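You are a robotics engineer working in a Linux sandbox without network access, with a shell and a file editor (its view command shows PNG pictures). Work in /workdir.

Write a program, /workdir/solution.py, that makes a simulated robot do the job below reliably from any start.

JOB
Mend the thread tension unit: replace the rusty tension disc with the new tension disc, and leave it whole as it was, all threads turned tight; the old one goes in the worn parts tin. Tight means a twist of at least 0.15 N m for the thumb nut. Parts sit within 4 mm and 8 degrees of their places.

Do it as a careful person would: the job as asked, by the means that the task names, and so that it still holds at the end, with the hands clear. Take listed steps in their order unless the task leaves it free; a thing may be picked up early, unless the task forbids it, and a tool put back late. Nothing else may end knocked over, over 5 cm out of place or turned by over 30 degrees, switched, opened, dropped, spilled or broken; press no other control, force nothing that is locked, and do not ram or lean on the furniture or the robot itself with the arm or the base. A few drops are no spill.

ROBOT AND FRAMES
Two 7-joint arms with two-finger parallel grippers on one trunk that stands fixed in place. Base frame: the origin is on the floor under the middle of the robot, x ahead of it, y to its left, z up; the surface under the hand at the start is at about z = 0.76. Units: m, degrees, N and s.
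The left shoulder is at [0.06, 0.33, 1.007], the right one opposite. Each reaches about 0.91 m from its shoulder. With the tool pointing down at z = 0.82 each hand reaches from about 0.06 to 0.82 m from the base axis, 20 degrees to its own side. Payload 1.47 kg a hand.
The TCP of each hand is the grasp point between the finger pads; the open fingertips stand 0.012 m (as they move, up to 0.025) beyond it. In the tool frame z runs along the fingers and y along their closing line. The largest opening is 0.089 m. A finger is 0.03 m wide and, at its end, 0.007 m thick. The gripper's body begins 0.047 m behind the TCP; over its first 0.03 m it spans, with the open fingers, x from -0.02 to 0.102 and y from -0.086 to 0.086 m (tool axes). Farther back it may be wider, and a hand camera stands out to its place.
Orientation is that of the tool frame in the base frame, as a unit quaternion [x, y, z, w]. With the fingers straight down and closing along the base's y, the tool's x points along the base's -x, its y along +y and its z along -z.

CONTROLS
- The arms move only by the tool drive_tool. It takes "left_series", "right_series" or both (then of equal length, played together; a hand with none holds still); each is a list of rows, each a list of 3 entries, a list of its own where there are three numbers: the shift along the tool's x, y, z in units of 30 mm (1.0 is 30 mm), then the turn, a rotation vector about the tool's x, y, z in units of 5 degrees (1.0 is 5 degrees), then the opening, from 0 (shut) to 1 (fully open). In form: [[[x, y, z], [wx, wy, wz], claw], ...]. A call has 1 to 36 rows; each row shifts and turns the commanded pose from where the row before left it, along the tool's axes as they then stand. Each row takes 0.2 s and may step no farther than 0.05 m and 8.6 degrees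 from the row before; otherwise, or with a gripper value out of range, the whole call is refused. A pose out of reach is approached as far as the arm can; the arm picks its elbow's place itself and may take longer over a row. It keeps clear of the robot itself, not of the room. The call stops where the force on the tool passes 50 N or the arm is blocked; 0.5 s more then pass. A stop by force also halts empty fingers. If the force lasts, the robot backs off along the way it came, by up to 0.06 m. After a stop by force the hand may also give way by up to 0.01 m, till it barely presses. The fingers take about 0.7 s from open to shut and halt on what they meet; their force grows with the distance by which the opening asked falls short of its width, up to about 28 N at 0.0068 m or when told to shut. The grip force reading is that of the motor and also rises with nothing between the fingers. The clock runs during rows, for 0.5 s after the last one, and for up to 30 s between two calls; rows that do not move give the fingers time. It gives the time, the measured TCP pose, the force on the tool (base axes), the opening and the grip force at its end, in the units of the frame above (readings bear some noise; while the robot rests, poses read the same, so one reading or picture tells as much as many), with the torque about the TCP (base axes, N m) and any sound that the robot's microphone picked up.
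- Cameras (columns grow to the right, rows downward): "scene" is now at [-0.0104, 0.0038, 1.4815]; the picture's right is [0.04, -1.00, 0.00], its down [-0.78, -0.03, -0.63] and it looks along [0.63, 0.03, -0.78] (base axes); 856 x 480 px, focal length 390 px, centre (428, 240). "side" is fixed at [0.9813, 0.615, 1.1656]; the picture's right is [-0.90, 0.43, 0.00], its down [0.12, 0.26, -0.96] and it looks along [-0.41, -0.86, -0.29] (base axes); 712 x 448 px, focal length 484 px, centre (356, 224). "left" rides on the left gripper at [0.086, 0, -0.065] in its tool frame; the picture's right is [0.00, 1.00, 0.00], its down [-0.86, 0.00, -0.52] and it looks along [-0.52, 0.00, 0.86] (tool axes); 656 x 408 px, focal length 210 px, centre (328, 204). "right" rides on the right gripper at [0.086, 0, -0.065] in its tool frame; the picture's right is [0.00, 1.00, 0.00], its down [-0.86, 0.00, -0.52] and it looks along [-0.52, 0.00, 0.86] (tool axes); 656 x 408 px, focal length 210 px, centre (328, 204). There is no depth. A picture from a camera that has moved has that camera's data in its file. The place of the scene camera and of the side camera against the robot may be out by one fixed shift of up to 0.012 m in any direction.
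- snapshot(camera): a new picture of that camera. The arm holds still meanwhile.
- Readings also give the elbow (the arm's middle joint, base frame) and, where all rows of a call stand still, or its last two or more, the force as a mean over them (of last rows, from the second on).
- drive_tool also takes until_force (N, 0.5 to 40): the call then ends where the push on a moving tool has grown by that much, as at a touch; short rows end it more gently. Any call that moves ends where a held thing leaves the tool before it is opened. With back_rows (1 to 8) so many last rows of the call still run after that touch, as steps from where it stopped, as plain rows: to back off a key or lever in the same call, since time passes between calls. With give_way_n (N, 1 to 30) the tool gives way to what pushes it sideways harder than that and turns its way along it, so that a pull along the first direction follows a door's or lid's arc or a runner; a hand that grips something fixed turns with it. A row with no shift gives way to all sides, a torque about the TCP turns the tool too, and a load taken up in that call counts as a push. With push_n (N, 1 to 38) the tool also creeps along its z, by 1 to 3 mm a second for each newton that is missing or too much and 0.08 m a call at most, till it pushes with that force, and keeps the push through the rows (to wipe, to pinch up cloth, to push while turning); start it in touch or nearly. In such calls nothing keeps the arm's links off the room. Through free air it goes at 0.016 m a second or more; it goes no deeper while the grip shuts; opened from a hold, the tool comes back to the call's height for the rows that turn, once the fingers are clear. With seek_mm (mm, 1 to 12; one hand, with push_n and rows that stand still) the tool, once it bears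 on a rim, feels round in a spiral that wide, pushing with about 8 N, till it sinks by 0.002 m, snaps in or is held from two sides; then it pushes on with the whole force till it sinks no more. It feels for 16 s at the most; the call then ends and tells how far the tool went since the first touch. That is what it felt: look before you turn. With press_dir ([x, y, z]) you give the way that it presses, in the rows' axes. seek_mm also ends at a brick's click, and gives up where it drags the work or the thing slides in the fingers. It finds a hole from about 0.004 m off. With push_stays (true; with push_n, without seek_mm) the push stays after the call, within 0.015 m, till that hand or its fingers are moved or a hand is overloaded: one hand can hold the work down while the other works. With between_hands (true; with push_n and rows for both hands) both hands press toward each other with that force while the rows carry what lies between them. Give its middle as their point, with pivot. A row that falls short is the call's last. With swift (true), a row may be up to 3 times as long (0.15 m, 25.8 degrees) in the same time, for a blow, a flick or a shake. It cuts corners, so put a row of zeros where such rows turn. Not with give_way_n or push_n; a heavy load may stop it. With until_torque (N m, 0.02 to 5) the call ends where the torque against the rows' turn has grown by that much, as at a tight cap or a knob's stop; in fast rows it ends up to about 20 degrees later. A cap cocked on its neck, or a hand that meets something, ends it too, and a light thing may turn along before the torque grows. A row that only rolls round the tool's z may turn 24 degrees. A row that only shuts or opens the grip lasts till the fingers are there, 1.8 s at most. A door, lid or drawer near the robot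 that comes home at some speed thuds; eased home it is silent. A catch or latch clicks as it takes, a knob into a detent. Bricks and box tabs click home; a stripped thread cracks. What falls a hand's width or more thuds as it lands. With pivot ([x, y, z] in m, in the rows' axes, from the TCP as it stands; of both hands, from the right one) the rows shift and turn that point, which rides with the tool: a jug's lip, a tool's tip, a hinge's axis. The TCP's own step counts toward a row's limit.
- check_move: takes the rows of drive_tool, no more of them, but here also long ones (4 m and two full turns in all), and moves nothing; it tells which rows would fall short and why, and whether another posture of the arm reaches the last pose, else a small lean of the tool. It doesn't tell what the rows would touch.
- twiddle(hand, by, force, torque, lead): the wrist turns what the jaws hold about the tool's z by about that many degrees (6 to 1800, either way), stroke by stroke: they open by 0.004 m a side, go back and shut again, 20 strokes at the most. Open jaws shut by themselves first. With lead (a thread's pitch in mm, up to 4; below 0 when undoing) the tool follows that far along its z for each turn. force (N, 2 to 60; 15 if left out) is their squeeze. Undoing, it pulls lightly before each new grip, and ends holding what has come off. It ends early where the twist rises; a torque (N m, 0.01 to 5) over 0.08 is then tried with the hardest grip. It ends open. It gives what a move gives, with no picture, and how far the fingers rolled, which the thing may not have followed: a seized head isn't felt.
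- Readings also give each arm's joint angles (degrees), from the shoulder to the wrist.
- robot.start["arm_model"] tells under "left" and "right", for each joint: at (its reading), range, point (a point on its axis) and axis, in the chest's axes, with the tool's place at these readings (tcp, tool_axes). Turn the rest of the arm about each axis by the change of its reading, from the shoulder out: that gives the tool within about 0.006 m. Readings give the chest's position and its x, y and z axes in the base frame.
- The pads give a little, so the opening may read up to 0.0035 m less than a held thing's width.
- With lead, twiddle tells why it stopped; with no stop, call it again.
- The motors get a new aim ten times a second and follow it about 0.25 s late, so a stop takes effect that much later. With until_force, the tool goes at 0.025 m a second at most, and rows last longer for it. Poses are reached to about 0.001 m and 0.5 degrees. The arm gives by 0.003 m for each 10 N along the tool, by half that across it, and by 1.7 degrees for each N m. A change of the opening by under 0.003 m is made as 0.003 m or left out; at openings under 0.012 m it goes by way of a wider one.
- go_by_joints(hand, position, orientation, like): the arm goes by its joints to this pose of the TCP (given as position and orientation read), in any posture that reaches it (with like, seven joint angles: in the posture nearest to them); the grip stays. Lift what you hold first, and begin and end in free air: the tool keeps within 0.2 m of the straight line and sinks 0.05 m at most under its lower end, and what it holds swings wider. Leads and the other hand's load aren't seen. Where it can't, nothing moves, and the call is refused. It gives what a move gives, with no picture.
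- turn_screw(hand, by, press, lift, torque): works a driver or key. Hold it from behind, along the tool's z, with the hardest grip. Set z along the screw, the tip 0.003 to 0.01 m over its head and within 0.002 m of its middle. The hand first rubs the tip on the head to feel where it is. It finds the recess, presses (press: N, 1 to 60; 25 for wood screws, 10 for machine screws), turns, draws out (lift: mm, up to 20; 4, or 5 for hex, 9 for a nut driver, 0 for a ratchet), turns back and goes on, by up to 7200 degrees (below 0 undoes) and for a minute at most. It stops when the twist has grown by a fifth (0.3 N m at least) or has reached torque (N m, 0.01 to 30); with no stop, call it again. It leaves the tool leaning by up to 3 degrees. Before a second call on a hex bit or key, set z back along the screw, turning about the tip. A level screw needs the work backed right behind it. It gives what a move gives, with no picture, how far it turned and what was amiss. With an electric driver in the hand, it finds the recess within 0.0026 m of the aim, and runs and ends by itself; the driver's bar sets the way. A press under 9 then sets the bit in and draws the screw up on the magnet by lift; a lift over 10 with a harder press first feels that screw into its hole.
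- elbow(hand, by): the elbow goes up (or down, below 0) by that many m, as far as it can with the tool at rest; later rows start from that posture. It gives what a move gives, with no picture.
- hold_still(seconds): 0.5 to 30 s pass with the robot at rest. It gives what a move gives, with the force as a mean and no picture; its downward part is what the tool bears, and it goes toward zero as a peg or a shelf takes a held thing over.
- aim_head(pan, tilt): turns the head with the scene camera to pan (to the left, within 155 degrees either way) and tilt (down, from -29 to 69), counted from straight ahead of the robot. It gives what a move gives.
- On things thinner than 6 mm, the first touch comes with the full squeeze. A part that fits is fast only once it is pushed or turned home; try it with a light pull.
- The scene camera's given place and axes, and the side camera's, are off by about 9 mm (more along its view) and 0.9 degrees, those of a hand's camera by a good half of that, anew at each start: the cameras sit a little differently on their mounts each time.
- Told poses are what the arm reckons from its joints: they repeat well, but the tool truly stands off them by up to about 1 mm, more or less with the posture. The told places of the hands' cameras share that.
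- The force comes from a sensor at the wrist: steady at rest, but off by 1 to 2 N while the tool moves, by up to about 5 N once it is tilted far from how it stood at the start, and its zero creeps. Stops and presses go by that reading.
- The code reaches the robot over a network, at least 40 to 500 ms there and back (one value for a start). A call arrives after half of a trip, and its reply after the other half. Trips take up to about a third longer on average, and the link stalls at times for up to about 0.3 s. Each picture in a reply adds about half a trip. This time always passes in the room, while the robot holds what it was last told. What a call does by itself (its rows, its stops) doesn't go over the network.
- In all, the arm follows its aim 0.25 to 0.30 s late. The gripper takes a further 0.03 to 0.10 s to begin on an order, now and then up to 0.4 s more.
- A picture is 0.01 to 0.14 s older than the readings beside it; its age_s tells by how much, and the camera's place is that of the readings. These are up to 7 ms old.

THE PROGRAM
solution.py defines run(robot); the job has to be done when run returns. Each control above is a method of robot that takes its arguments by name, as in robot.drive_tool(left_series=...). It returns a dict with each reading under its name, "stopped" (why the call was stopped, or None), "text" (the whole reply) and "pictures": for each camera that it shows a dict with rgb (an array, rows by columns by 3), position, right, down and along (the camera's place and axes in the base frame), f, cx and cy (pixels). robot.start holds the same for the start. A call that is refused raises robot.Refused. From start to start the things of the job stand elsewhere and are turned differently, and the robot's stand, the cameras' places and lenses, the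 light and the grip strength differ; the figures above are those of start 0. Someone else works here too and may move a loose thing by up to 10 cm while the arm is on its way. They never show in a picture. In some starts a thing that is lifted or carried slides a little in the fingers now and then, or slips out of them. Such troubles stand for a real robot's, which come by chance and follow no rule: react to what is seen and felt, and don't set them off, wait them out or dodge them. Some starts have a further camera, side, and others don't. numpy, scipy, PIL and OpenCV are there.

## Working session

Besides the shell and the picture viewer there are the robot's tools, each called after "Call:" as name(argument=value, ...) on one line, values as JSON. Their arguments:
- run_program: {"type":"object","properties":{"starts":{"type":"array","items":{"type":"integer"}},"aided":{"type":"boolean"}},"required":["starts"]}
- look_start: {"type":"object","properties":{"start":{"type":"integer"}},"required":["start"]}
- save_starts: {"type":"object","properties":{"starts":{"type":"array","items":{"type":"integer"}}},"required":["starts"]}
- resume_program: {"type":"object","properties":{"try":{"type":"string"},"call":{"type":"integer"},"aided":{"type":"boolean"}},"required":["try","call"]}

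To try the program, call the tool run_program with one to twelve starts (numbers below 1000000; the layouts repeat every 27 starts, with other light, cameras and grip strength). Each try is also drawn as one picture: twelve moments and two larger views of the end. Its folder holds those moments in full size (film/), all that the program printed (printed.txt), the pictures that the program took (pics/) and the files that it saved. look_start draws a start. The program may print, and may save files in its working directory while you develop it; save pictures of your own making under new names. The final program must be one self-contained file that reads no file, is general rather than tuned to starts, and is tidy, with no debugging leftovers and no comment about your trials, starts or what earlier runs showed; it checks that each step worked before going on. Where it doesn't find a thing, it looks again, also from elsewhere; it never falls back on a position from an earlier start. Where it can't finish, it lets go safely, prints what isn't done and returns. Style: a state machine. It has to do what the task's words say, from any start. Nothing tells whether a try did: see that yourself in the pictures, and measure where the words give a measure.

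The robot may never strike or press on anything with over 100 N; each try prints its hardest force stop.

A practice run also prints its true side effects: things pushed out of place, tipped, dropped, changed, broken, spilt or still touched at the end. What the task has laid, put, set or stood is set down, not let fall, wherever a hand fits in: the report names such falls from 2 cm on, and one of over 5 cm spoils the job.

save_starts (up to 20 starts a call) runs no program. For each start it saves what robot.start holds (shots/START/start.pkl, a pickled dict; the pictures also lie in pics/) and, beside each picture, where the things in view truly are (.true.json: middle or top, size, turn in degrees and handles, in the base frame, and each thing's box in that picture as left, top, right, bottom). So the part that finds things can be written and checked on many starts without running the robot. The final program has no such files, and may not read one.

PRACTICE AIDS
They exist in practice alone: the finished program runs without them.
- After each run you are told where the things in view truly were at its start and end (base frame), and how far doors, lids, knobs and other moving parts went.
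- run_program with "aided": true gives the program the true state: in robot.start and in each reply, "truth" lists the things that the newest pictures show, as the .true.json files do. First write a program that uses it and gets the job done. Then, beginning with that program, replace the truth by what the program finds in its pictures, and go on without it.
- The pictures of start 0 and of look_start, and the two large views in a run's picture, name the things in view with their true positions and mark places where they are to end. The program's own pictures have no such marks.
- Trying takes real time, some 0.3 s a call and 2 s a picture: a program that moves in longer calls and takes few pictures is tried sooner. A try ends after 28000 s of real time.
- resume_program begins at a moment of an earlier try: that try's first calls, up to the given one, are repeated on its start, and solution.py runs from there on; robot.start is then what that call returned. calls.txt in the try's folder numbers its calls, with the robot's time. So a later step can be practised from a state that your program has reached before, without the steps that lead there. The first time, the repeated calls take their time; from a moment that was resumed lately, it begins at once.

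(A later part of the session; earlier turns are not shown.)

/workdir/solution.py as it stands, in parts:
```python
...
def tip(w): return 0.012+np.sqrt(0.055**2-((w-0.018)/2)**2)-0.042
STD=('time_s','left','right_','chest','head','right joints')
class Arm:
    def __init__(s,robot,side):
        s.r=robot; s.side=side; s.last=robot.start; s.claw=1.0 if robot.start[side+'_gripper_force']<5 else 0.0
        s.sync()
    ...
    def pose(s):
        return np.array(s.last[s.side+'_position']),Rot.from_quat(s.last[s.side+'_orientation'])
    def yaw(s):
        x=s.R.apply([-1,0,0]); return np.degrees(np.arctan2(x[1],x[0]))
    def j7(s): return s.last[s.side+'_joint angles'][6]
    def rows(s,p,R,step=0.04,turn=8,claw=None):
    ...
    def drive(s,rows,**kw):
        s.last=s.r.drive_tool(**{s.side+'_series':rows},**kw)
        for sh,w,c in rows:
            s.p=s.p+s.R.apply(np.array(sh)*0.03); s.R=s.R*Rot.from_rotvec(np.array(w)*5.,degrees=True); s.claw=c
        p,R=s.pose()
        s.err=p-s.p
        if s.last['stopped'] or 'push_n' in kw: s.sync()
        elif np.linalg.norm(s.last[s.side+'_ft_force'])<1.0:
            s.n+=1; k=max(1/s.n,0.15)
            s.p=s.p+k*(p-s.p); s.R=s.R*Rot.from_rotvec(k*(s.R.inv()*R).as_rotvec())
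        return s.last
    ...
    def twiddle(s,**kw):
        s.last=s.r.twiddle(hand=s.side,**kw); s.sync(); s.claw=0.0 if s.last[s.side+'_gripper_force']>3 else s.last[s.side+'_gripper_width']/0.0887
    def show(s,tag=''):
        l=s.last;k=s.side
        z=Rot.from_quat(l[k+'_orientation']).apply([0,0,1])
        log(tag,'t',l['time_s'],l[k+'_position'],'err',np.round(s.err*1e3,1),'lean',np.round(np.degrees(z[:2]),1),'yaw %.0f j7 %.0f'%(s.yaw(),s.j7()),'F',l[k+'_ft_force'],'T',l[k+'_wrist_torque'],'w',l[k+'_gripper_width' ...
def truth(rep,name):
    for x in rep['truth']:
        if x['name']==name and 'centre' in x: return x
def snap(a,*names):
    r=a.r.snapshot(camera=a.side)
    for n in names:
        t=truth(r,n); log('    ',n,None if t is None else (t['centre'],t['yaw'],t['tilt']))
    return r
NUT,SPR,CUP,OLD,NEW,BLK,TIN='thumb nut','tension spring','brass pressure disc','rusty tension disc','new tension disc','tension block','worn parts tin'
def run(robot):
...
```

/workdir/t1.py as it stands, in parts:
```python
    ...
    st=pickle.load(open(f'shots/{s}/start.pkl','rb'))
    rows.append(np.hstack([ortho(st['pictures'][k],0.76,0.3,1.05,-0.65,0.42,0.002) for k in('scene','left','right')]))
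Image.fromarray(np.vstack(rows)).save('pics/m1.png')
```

View /workdir/pics/m1.png

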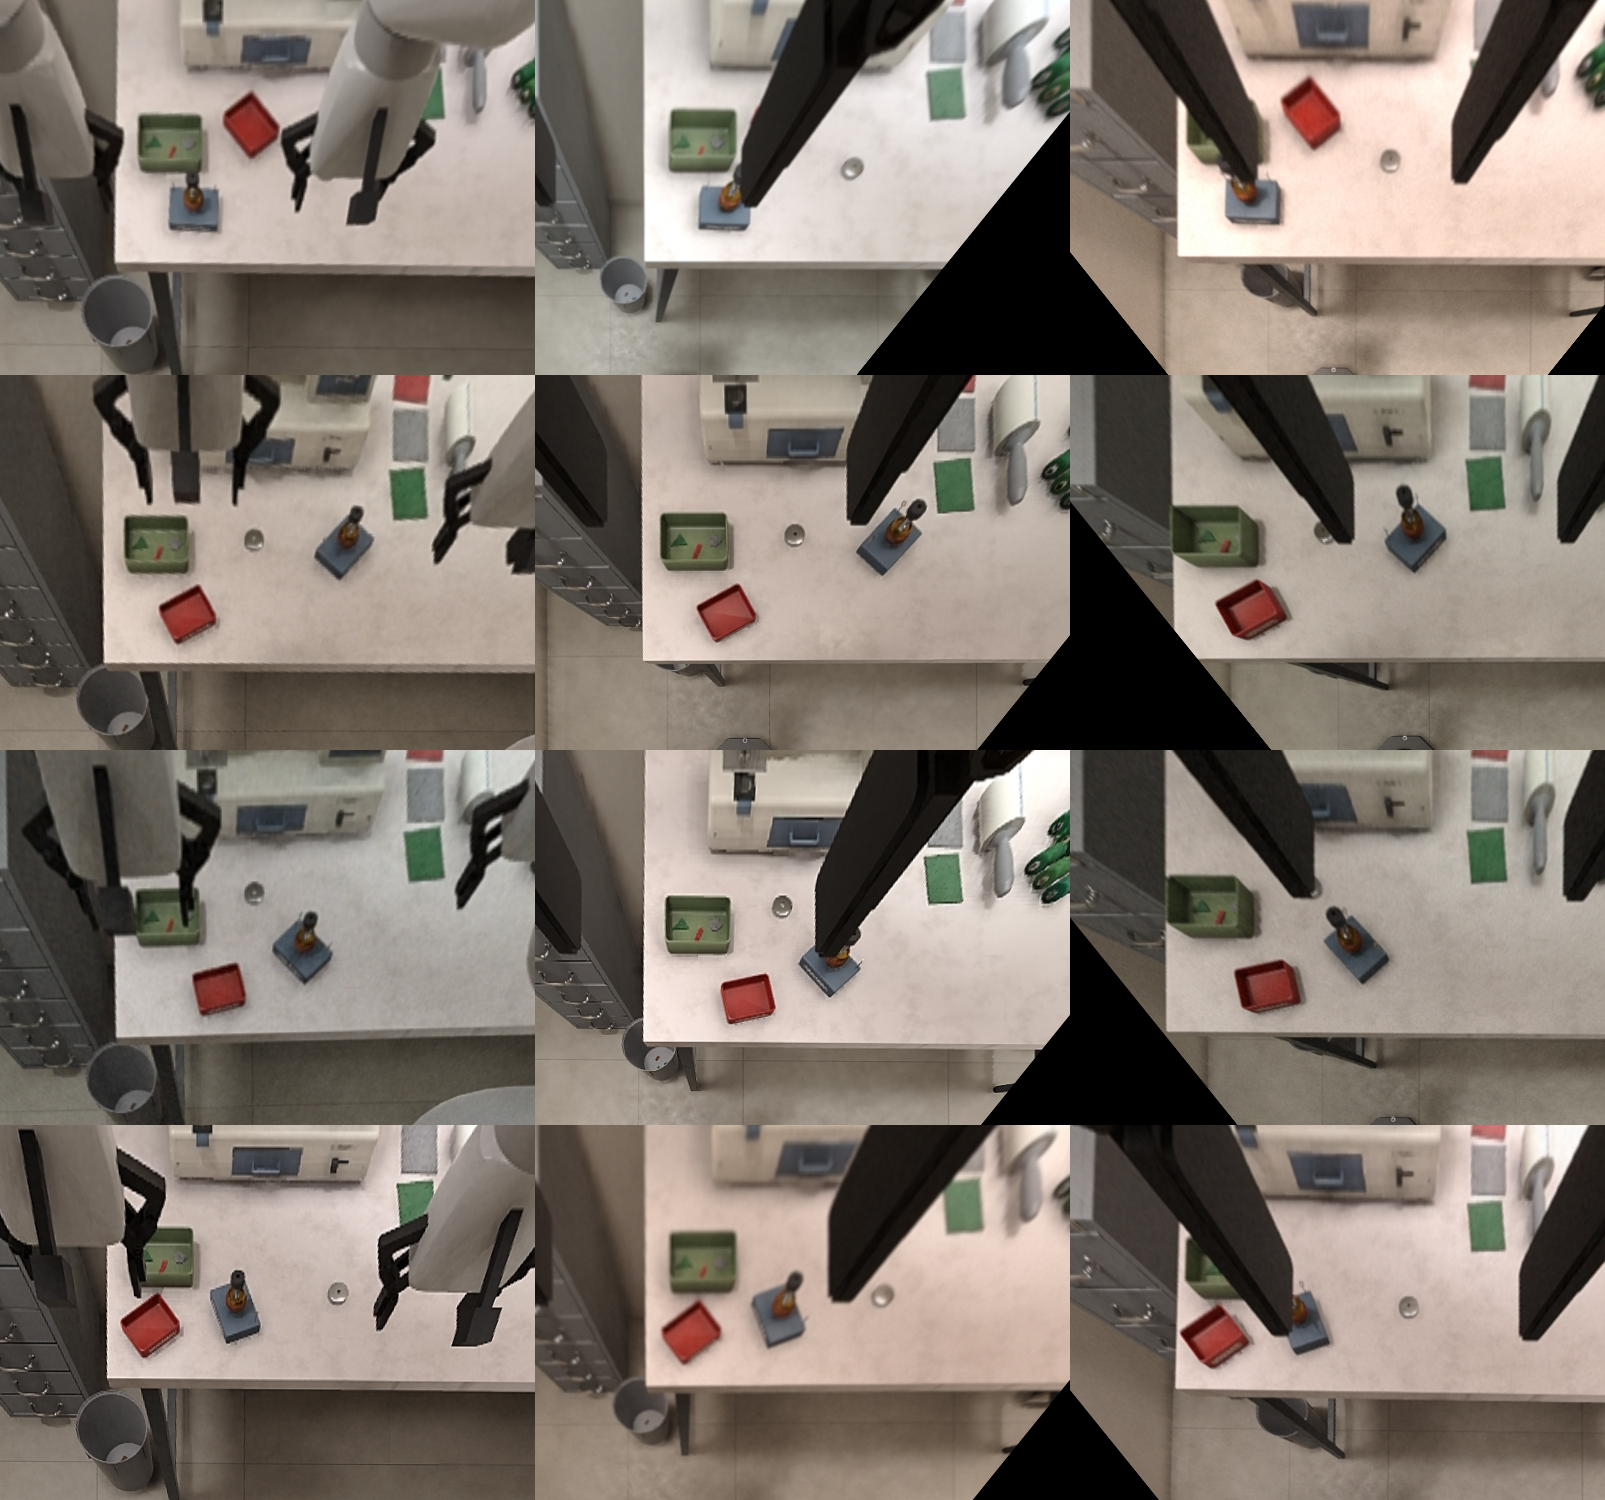

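```bash
mkdir -p /workdir/src; cd /workdir/src; df -h /workdir | tail -1
cat > dev.py <<'E'


# ---- development wrapper (not part of the final program) ----
import pickle as _pickle
_SHORT={'thumb nut':'nut','tension spring':'spr','brass pressure disc':'cup','rusty tension disc':'old','new tension disc':'new','tension block':'blk','worn parts tin':'tin'}
_LOG=open('log.txt','w')
def log(*a):
    print(*a,file=_LOG); _LOG.flush()
class _Spy:
    def __init__(s,robot):
        s._r=robot; s.start=robot.start; s.Refused=robot.Refused; s.truth={}; s.full={}; s.shots=[]; s.last=robot.start; s.n=0; s.side='right'
        s._truth(robot.start)
    def _truth(s,r):
        out=[]
        for t in r.get('truth',[]):
            if t['name'] in _SHORT and 'centre' in t:
                k=_SHORT[t['name']]; v=(tuple(t['centre']),t['tilt']); s.full[k]=t
                if s.truth.get(k)!=v: out.append('%s%s y%d t%d'%(k,[int(round(x*1000)) for x in t['centre']],t['yaw'],t['tilt']))
                s.truth[k]=v
        return ' '.join(out)
    def __getattr__(s,name):
        f=getattr(s._r,name)
        def g(**kw):
            import sys
            fr=sys._getframe(1); chain=[]
            while fr and len(chain)<5 and fr.f_code.co_name not in('run','_run'): chain.append(fr.f_code.co_name); fr=fr.f_back
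            s.n+=1
            r=f(**kw); tr=s._truth(r); tag='<'.join(chain)
            if name=='snapshot':
                p=r['pictures'][kw['camera']]
                s.shots.append(dict(tag=tag,n=s.n,camera=kw['camera'],cam={k:v for k,v in p.items() if k!='rgb'},truth=dict(s.full),seen=[_SHORT.get(t['name']) for t in r.get('truth',[])],last={k:v for k,v in s.last.items() if k not in('pictures','truth','text')}))
                _pickle.dump(s.shots,open('shots.pkl','wb'))
                log('#%d snap %d'%(s.n,len(s.shots)-1),kw['camera'],tag,tr)
            elif 'time_s' in r:
                s.last=r
                k='left' if 'left_series' in kw and 'right_series' not in kw else 'right' if 'right_series' in kw else kw.get('hand',s.side); s.side=k
                extra=[x.replace('stopped in row','STOP').replace('the force on the tool changed by as much as was asked','force').split('; the commanded')[0][:170] for x in r['text'].split('\n') if not x.startswith(('time_s','left_','right_','chest','head','left joints','right joints'))]
                R=Rotation.from_quat(r[k+'_orientation']); z=R.apply([0,0,1]); x=R.apply([-1,0,0])
                log('#%d %.0fs'%(s.n,r['time_s']),tag,k[0],[round(v*1000,1) for v in r[k+'_position']],'ln%.1f,%.1f yw%.0f j%.0f'%(np.degrees(z[0]),np.degrees(z[1]),np.degrees(np.arctan2(x[1],x[0])),r[k+'_joint angles'][6]),'F%s'%r[k+'_ft_force'],'Tz%.2f'%r[k+'_wrist_torque'][2],'w%.1f/%.0f'%(r[k+'_gripper_width']*1000,r[k+'_gripper_force']),' '.join(extra),tr)
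            return r
        return g
_run=run
def run(robot):
    import traceback
    try: _run(_Spy(robot))
    except Exception:
        log(traceback.format_exc()); raise
E
cat > arm.py <<'E'
# ---------------------------------------------------------------- arm

def tool_rotation(yaw, pitch=0.0):
    """Fingers down; at yaw 0 the camera is on the robot's side; pitch leans them away from it."""
    return (Rotation.from_euler('z', yaw, degrees=True) * Rotation.from_quat([0, 1, 0, 0])
            * Rotation.from_euler('y', -pitch, degrees=True))


def tip_length(width):
    """How far the fingertips stand beyond the TCP at this opening."""
    return np.sqrt(0.055 ** 2 - ((width - 0.018) / 2) ** 2) - 0.0297


def wrap(angle):
    return (angle + 180.0) % 360.0 - 180.0


class Arm:
    """Moves one hand to absolute poses by keeping track of its commanded pose."""

    def __init__(self, robot, side):
        self.robot, self.side = robot, side
        self.sign = 1 if side == 'left' else -1
        start = robot.start
        self.shoulder = np.add(start['chest position'], start['arm_model'][side]['point'][0])
        self.reply = start
        self.opening = OPEN
        self.pos, self.rot = self.measured()
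        self.yaw = 0.0

    def reading(self, name):
        return self.reply[f'{self.side}_{name}']

    def measured(self):
        return np.array(self.reading('position')), Rotation.from_quat(self.reading('orientation'))

    @property
    def width(self):
        return self.reading('gripper_width')

    @property
    def force(self):
        return np.array(self.reading('ft_force'))

    @property
    def wrist(self):
        return self.reading('joint angles')[6]

    @property
    def pitch(self):
        return -np.degrees(np.arcsin(self.rot.apply([1, 0, 0])[2]))

    def bearing(self, point):
        return np.degrees(np.arctan2(point[1] - self.shoulder[1], point[0] - self.shoulder[0]))

    def wrist_at(self, point, yaw):
        """The last joint's angle to be expected at this place and yaw."""
        return self.wrist + self.sign * (yaw - self.yaw - self.bearing(point) + self.bearing(self.pos))

    def reach_margin(self, point, yaw=0.0, pitch=0.0):
        axis = tool_rotation(yaw, pitch).apply([0, 0, 1])
        span = np.asarray(point) - 0.247 * axis - self.shoulder
        along = span @ axis
        return 0.649 - np.hypot(along, np.linalg.norm(span - along * axis) - 0.076)

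    def row(self, shift=(0, 0, 0), turn=(0, 0, 0)):
        return [[float(s) / 0.03 for s in shift], [float(t) / 5 for t in turn],
                float(np.clip(self.opening / OPEN, 0, 1))]

    def roll_rows(self, angle, step=23.9):
        """Rows that turn the hand about its own axis, anticlockwise as seen from behind it."""
        count = int(np.ceil(abs(angle) / step))
        return [self.row(turn=(0, 0, -angle / max(count, 1)))] * count

    def drive(self, rows, **options):
        """Plays rows; returns why they were stopped, or None."""
        for first in range(0, len(rows), 36):
            batch = rows[first:first + 36]
            wrist, yaw, bearing = self.wrist, self.yaw, self.bearing(self.pos)
            self.reply = self.robot.drive_tool(**{self.side + '_series': batch}, **options)
            self._follow(batch, options)
            rough = yaw + self.sign * (self.wrist - wrist) + self.bearing(self.pos) - bearing
            closing = self.rot.apply([0, 1, 0])
            self.yaw = rough + wrap(np.degrees(np.arctan2(-closing[0], closing[1])) - rough)
            if self.reply['stopped']:
                return self.reply['stopped']
        return None

    def _follow(self, rows, options):
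        origin = self.pos
        for shift, turn, _ in rows:
            self.pos = self.pos + self.rot.apply(np.multiply(shift, 0.03))
            self.rot = self.rot * Rotation.from_rotvec(np.multiply(turn, 5.0), degrees=True)
        pos, rot = self.measured()
        stopped = self.reply['stopped'] or ''
        line = self.pos - origin
        if "row's line" in stopped and np.linalg.norm(line) > 1e-4:
            self.pos = origin + line * ((pos - origin) @ line) / (line @ line)
        elif 'measured one' in stopped or 'push_n' in options:
            self.pos = pos - COMPLIANCE * self.force * (not stopped)
        free = np.linalg.norm(self.force) < 1.5
        if np.linalg.norm(pos - self.pos) > (0.002 if free else 0.008):
            self.pos = pos
        elif free:
            self.pos = self.pos + 0.15 * (pos - self.pos)
        error = (self.rot.inv() * rot).as_rotvec()
        gain = 1.0 if np.linalg.norm(error) > np.radians(1.5) or 'measured one' in stopped else 0.15 * free
        self.rot = self.rot * Rotation.from_rotvec(gain * error)

    def move(self, target, yaw=None, pitch=None, step=0.04, **options):
        """Goes straight to a pose; a long turn is partly made on the spot first."""
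        target = np.asarray(target, float)
        yaw = self.yaw if yaw is None else yaw
        pitch = self.pitch if pitch is None else pitch
        count = int(max(1, np.ceil(np.linalg.norm(target - self.pos) / step),
                        np.ceil(abs(pitch - self.pitch) / 5)))
        rows, rot, yaw0, pitch0 = [], self.rot, self.yaw, self.pitch
        spare = abs(yaw - yaw0) - (7.5 if abs(pitch - pitch0) < 2 else 6.0) * count
        if spare > 0 and abs(pitch0) < 2:
            spare *= np.sign(yaw - yaw0)
            rows = self.roll_rows(spare)
            rot, yaw0 = rot * Rotation.from_euler('z', -spare, degrees=True), yaw0 + spare
        elif spare > 0:
            count = int(np.ceil(abs(yaw - yaw0) / 6))
        for share in np.arange(1, count + 1) / count:
            goal = tool_rotation(yaw0 + share * (yaw - yaw0), pitch0 + share * (pitch - pitch0))
            rows.append(self.row(rot.inv().apply((target - self.pos) / count),
                                 (rot.inv() * goal).as_rotvec(degrees=True)))
            rot = goal
        return self.drive(rows, **options)

    def lift(self, height, step=0.02, **options):
        """Goes straight up or down to this height of the TCP."""
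        count = int(max(1, np.ceil(abs(height - self.pos[2]) / step)))
        shift = self.rot.inv().apply([0, 0, (height - self.pos[2]) / count])
        return self.drive([self.row(shift)] * count, **options)

    def feel_down(self, height, force=2.5):
        """Sinks to this height at most; tells whether something was touched on the way."""
        return self.lift(height, step=0.004, until_force=force) is not None

    def set_opening(self, opening):
        self.opening = opening
        self.drive([self.row()])

    def rest(self, seconds):
        """Holds still and gives the mean force."""
        self.reply = self.robot.hold_still(seconds=seconds)
        return np.array(self.reading('mean force'))
E
cat > head.py <<'E'
import cv2
import numpy as np
from scipy import ndimage
from scipy.optimize import least_squares
from scipy.spatial.transform import Rotation

OPEN = 0.0887
COMPLIANCE = np.array([0.00015, 0.00015, 0.0003])
TABLE = 0.76
E
cat > aided.py <<'E'

class Lost(Exception): pass
PARTS={'nut':(0.026,0.015,0.063,0.0025),'spr':(0.014,0.021,0.042,0.008),'cup':(0.032,0.008,0.039,0.0025),'old':(0.04,0.008,0.031,0.0015),'new':(0.04,0.008,0.031,0.002)}
def ortho(c,z,x0,x1,y0,y1,res):
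    X,Y=np.meshgrid(np.arange(x0,x1,res),np.arange(y0,y1,res),indexing='ij')
    P=np.stack([X,Y,np.full_like(X,z)],-1)-c['position']
    d=np.maximum(P@c['along'],1e-3)
    u=c['cx']+c['f']*(P@c['right'])/d-0.5; v=c['cy']+c['f']*(P@c['down'])/d-0.5
    return cv2.remap(c['rgb'],u.astype('f4'),v.astype('f4'),cv2.INTER_LINEAR),X,Y
def free_table(c,b):
    im,X,Y=ortho(c,TABLE,0.25,1.05,-0.65,0.5,0.003)
    L=np.log(cv2.GaussianBlur(im.astype('f4'),(0,0),1.0)+8)
    g=np.sqrt((np.gradient(L,axis=0)**2+np.gradient(L,axis=1)**2).mean(2))
    near=np.hypot(X-b[0],Y-b[1])<0.13
    ref=np.percentile(L[near],65,axis=0); D=L-ref
    ok=(g<0.022)&(D.mean(2)>-0.35)&(np.ptp(D,axis=2)<0.10)
    ok=ndimage.binary_opening(ok,iterations=2)
    lab,n=ndimage.label(ok); k=np.bincount(lab[near&ok]).argmax()
    return ndimage.distance_transform_edt(lab==k)*0.003,X,Y
class Job:
    def __init__(s,robot):
        s.r=robot; s.arms={k:Arm(robot,k) for k in('left','right')}; s.spots={}
    def T(s,k): return np.array(s.r.full[k]['centre'])
    def snap(s): return s.r.snapshot(camera=s.a.side)
    def plan(s,p,z,w,lean=True,prefer=None):
        a=s.a; best=None; b=s.T('blk')
        pts=np.array([[x,sg*y,zz] for sg in(1,-1) for x in(-0.015,0.015) for y,zz in((w/2+0.007,0.024),(w/2+0.015,0.004),(w/2+0.03,-0.02),(w/2+0.042,-0.047))]+[[x,y,-0.047] for x in(0.05,0.075,0.102) for y in(-0.025,0,0.025)])
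        for pitch in ((0,8,-8,16,-16,24,-24,32,-32) if lean else (0,)):
            for yaw in np.arange(-400,400,10.):
                j=a.wrist_at(p,yaw)
                if abs(j)>140: continue
                if min(a.reach_margin([p[0],p[1],zz],yaw,pitch) for zz in(z,0.872))<0.012 and lean: continue
                q=tool_rotation(yaw,pitch).apply(pts)+[p[0],p[1],z]
                cost=abs(pitch)*1.0+abs(yaw-a.yaw)*0.02+20*max(0,(q[-2,0]-p[0])/0.1)
                cost+=3000*np.maximum(0,0.05-np.hypot(*(q[:,:2]-b[:2]).T))[q[:,2]<0.85].sum()*(np.hypot(*(p[:2]-b[:2]))>0.03)
                d=ndimage.map_coordinates(s.room,[(q[:,0]-0.25)/0.003,(q[:,1]+0.65)/0.003],order=1)
                cost+=200*np.maximum(0,0.015-d)[q[:,2]<0.80].sum()+3000*np.maximum(0,0.80-q[-9:,2]).sum()
                if prefer is not None: cost+=15*np.sin(np.radians(yaw-prefer))**2
                if best is None or cost<best[0]: best=(cost,yaw,pitch)
        log('plan',p,best)
        return best[1:]
    def spot(s):
        a=s.a; b=s.T('blk'); X,Y=s.X,s.Y
        cost=np.hypot(X-b[0],Y-b[1])+5*np.maximum(0,0.06-s.room)+5*np.maximum(0,np.hypot(X-a.shoulder[0],Y-a.shoulder[1])-0.66)+5*np.maximum(0,0.10-np.hypot(X-b[0],Y-b[1]))
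        for q in s.spots.values(): cost=cost+5*np.maximum(0,0.075-np.hypot(X-q[0],Y-q[1]))
        i=np.unravel_index(cost.argmin(),cost.shape); return np.array([X[i],Y[i]])
    def held(s,k):
        if abs(s.a.width-PARTS[k][0]+0.001)>0.004: raise Lost(k)
    def over(s,p,yaw=None,pitch=None,z=0.872):
        a=s.a
        if a.pos[2]<z-0.002: a.lift(z)
        return a.move([p[0],p[1],z],yaw,pitch)
    def park(s,k):
        a=s.a; d,h,seat,g=PARTS[k]; s.held(k)
        p=s.spots[k]=s.spot(); z=TABLE+g+tip_length(d)
        yaw,_=s.plan(p,z,d+0.014,lean=False)
        s.over(p,yaw); s.held(k); s.snap(); a.lift(z+0.02); s.held(k); a.feel_down(z-0.006,2); s.held(k)
        a.set_opening(d+0.012); s.snap(); a.lift(0.872); s.snap()
    def take(s,k):
        a=s.a; d,h,seat,g=PARTS[k]; b=s.T('blk'); a.opening=d+0.012
        s.over(b,s.yaw,0); s.snap(); b=s.T('blk'); z=TABLE+seat+g+tip_length(d)
        a.move([b[0],b[1],0.865]); a.feel_down(z); s.snap(); a.set_opening(0.009 if k=='spr' else 0); s.held(k)
        if k=='cup':
            a.lift(z+0.01,step=0.005)
            for i in range(10):
                s.snap()
                if s.T('old')[2]<0.797: break
                log('clings',a.rest(1.0))
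        a.lift(0.872,step=0.01); s.snap(); s.held(k)
    def pick(s,k):
        a=s.a; d,h,seat,g=PARTS[k]; a.opening=d+0.016; z=TABLE+g+tip_length(d)
        p=s.spots.get(k,s.T(k)[:2])
        for i in range(3):
            yaw,pitch=s.plan(p,z,d+0.016); s.over(p,yaw,pitch); s.snap()
            q=s.T(k)
            if np.hypot(*(q[:2]-p[:2]))<0.01: break
            log('MOVED',k); p=q
        lean=np.radians(pitch); off=(tip_length(d)-0.004)*np.sin(lean)*np.array([np.cos(np.radians(yaw)),np.sin(np.radians(yaw))])
        z=TABLE+g+tip_length(d)*np.cos(lean)+0.008*abs(np.sin(lean))
        a.move([*(q[:2]-off),z+0.035]); s.snap(); a.feel_down(z); s.snap(); a.set_opening(0.009 if k=='spr' else 0); s.held(k)
        a.lift(0.872); s.snap(); s.held(k); s.spots.pop(k,None)
        if pitch:
            p=s.spots[k]=s.spot(); s.over(p); a.lift(z+0.02); a.feel_down(z-0.006,2); a.set_opening(d+0.012); a.lift(0.872); s.pick(k)
    def fit(s,k):
        a=s.a; d,h,seat,g=PARTS[k]; z=TABLE+seat+g+tip_length(d)
        s.over(s.T('blk'),s.yaw if k!='nut' else a.yaw+a.sign*(a.sign*150-a.wrist_at(s.T('blk'),a.yaw)),0,z=0.875); s.snap(); s.held(k)
        for i in range(3):
            e=s.T('blk')-s.T(k)
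            a.move([*(a.pos[:2]+e[:2]),0.868]); a.feel_down(z-0.004,2); s.held(k)
            if a.pos[2]<z+(0.007 if k=='nut' else 0.004): break
            s.snap()
            a.drive([a.row()]*3,push_n=4,seek_mm=4); s.held(k)
            if a.pos[2]<z+(0.007 if k=='nut' else 0.004): break
            a.lift(0.875); s.snap()
        else: raise Lost('fit')
        s.snap()
        if k!='nut':
            a.set_opening(d+0.012); a.lift(0.872); s.snap()
    def wind(s,j,dz=0):
        a=s.a; a.opening=0.037
        a.drive([a.row(),a.row((0,0,-dz))]+a.roll_rows(a.sign*(j-a.wrist)))
    def torque_steps(s,step,n,limit):
        a=s.a
        for i in range(n):
            a.drive(a.roll_rows(step)+[a.row()]); log('   nut yaw',s.r.full['nut']['yaw'],'blk',s.r.full['blk']['yaw'],a.reading('wrist_torque'))
            if abs(a.reading('wrist_torque')[2])>limit: break
    def go(s):
        r=s.r
        for a in s.arms.values(): a.move([0.36,a.sign*0.46,1.08],a.sign*45)
        r.aim_head(pan=0,tilt=50)
        c=r.snapshot(camera='scene')['pictures']['scene']; b=s.T('blk')
        s.room,s.X,s.Y=free_table(c,b)
        def cost(a): return sum(max(0,0.02-a.reach_margin([*s.T(k)[:2],0.87]))*w for k,w in(('blk',10),('new',1),('tin',1)))-0.01*a.reach_margin([*b[:2],0.87])
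        a=s.a=min(s.arms.values(),key=cost); log('arm',a.side)
        back=(a.shoulder-b)[:2]; back/=np.linalg.norm(back)
        s.yaw=a.yaw+a.sign*(-110-a.wrist_at(b,a.yaw))
        a.opening=0.05
        a.move([*(b[:2]+0.06*back),0.98],s.yaw); s.snap()
        s.over(b,s.yaw,z=0.89); s.snap(); b=s.T('blk')
        for j in(-20,60,145):
            a.drive(a.roll_rows(a.sign*(j-a.wrist))); s.snap()
        a.move([*(b[:2]+0.02*back),0.92]); s.snap()
        a.opening=0; s.over(b,z=0.875); a.set_opening(0); a.feel_down(0.85,2); a.lift(0.872); a.set_opening(0.037)
        z=TABLE+0.063+0.0025+tip_length(0.026); a.feel_down(z); s.snap()
        s.wind(-a.sign*160); a.set_opening(0); s.torque_steps(4,6,9)
        a.drive(a.roll_rows(300))
        for i in range(9):
            s.wind(-a.sign*160,0.0009); a.set_opening(0); a.drive(a.roll_rows(320))
            if i>=4:
                z=a.pos[2]; a.lift(z+0.003)
                if a.force[2]>-1.5: break
                a.lift(z)
        a.lift(0.872); s.snap(); s.park('nut')
        for k in('spr','cup'): s.take(k); s.park(k)
        s.take('old'); p=s.T('tin')
        for i in range(3):
            yaw,pitch=s.plan(p,0.79,0.05,prefer=r.full['tin']['yaw']+90); s.over(p,yaw,pitch); s.snap(); s.held('old'); q=s.T('tin')
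            if np.hypot(*(q-p)[:2])<0.01: break
            log('MOVED tin'); p=q
        e=q-s.T('old'); a.move([*(a.pos[:2]+e[:2]),0.825]); s.held('old'); a.feel_down(0.78,2); s.held('old'); a.set_opening(0.047); a.lift(0.872); s.snap()
        for k in('new','cup','spr','nut'): s.pick(k); s.fit(k)
        a.drive(a.roll_rows(-300),push_n=4); s.snap()
        a.lift(a.pos[2]+0.001); a.lift(a.pos[2]+0.003); a.lift(a.pos[2]-0.003)
        for i in range(9):
            s.wind(a.sign*160,-0.0009); a.set_opening(0)
            if a.drive(a.roll_rows(-320,23.9 if i<4 else 10),until_torque=0.1): break
        s.snap(); s.wind(0); a.set_opening(0); s.torque_steps(-4,12,0.3)
        a.set_opening(0.04); a.lift(0.9); s.snap()
def run(robot):
    j=Job(robot)
    try: j.go()
    except Lost as e:
        log('LOST',e); print('LOST',e); j.snap(); j.a.rest(2); j.a.lift(0.9); j.snap(); j.a.move(j.a.pos+[-0.08,0,0.06]); j.snap()
E
cat head.py arm.py aided.py dev.py > ../solution.py; cd ..; python3 -c "import solution"; rm -f log.txt
```

```text
/dev/vda        252G  1.7G   80G   3% /
```

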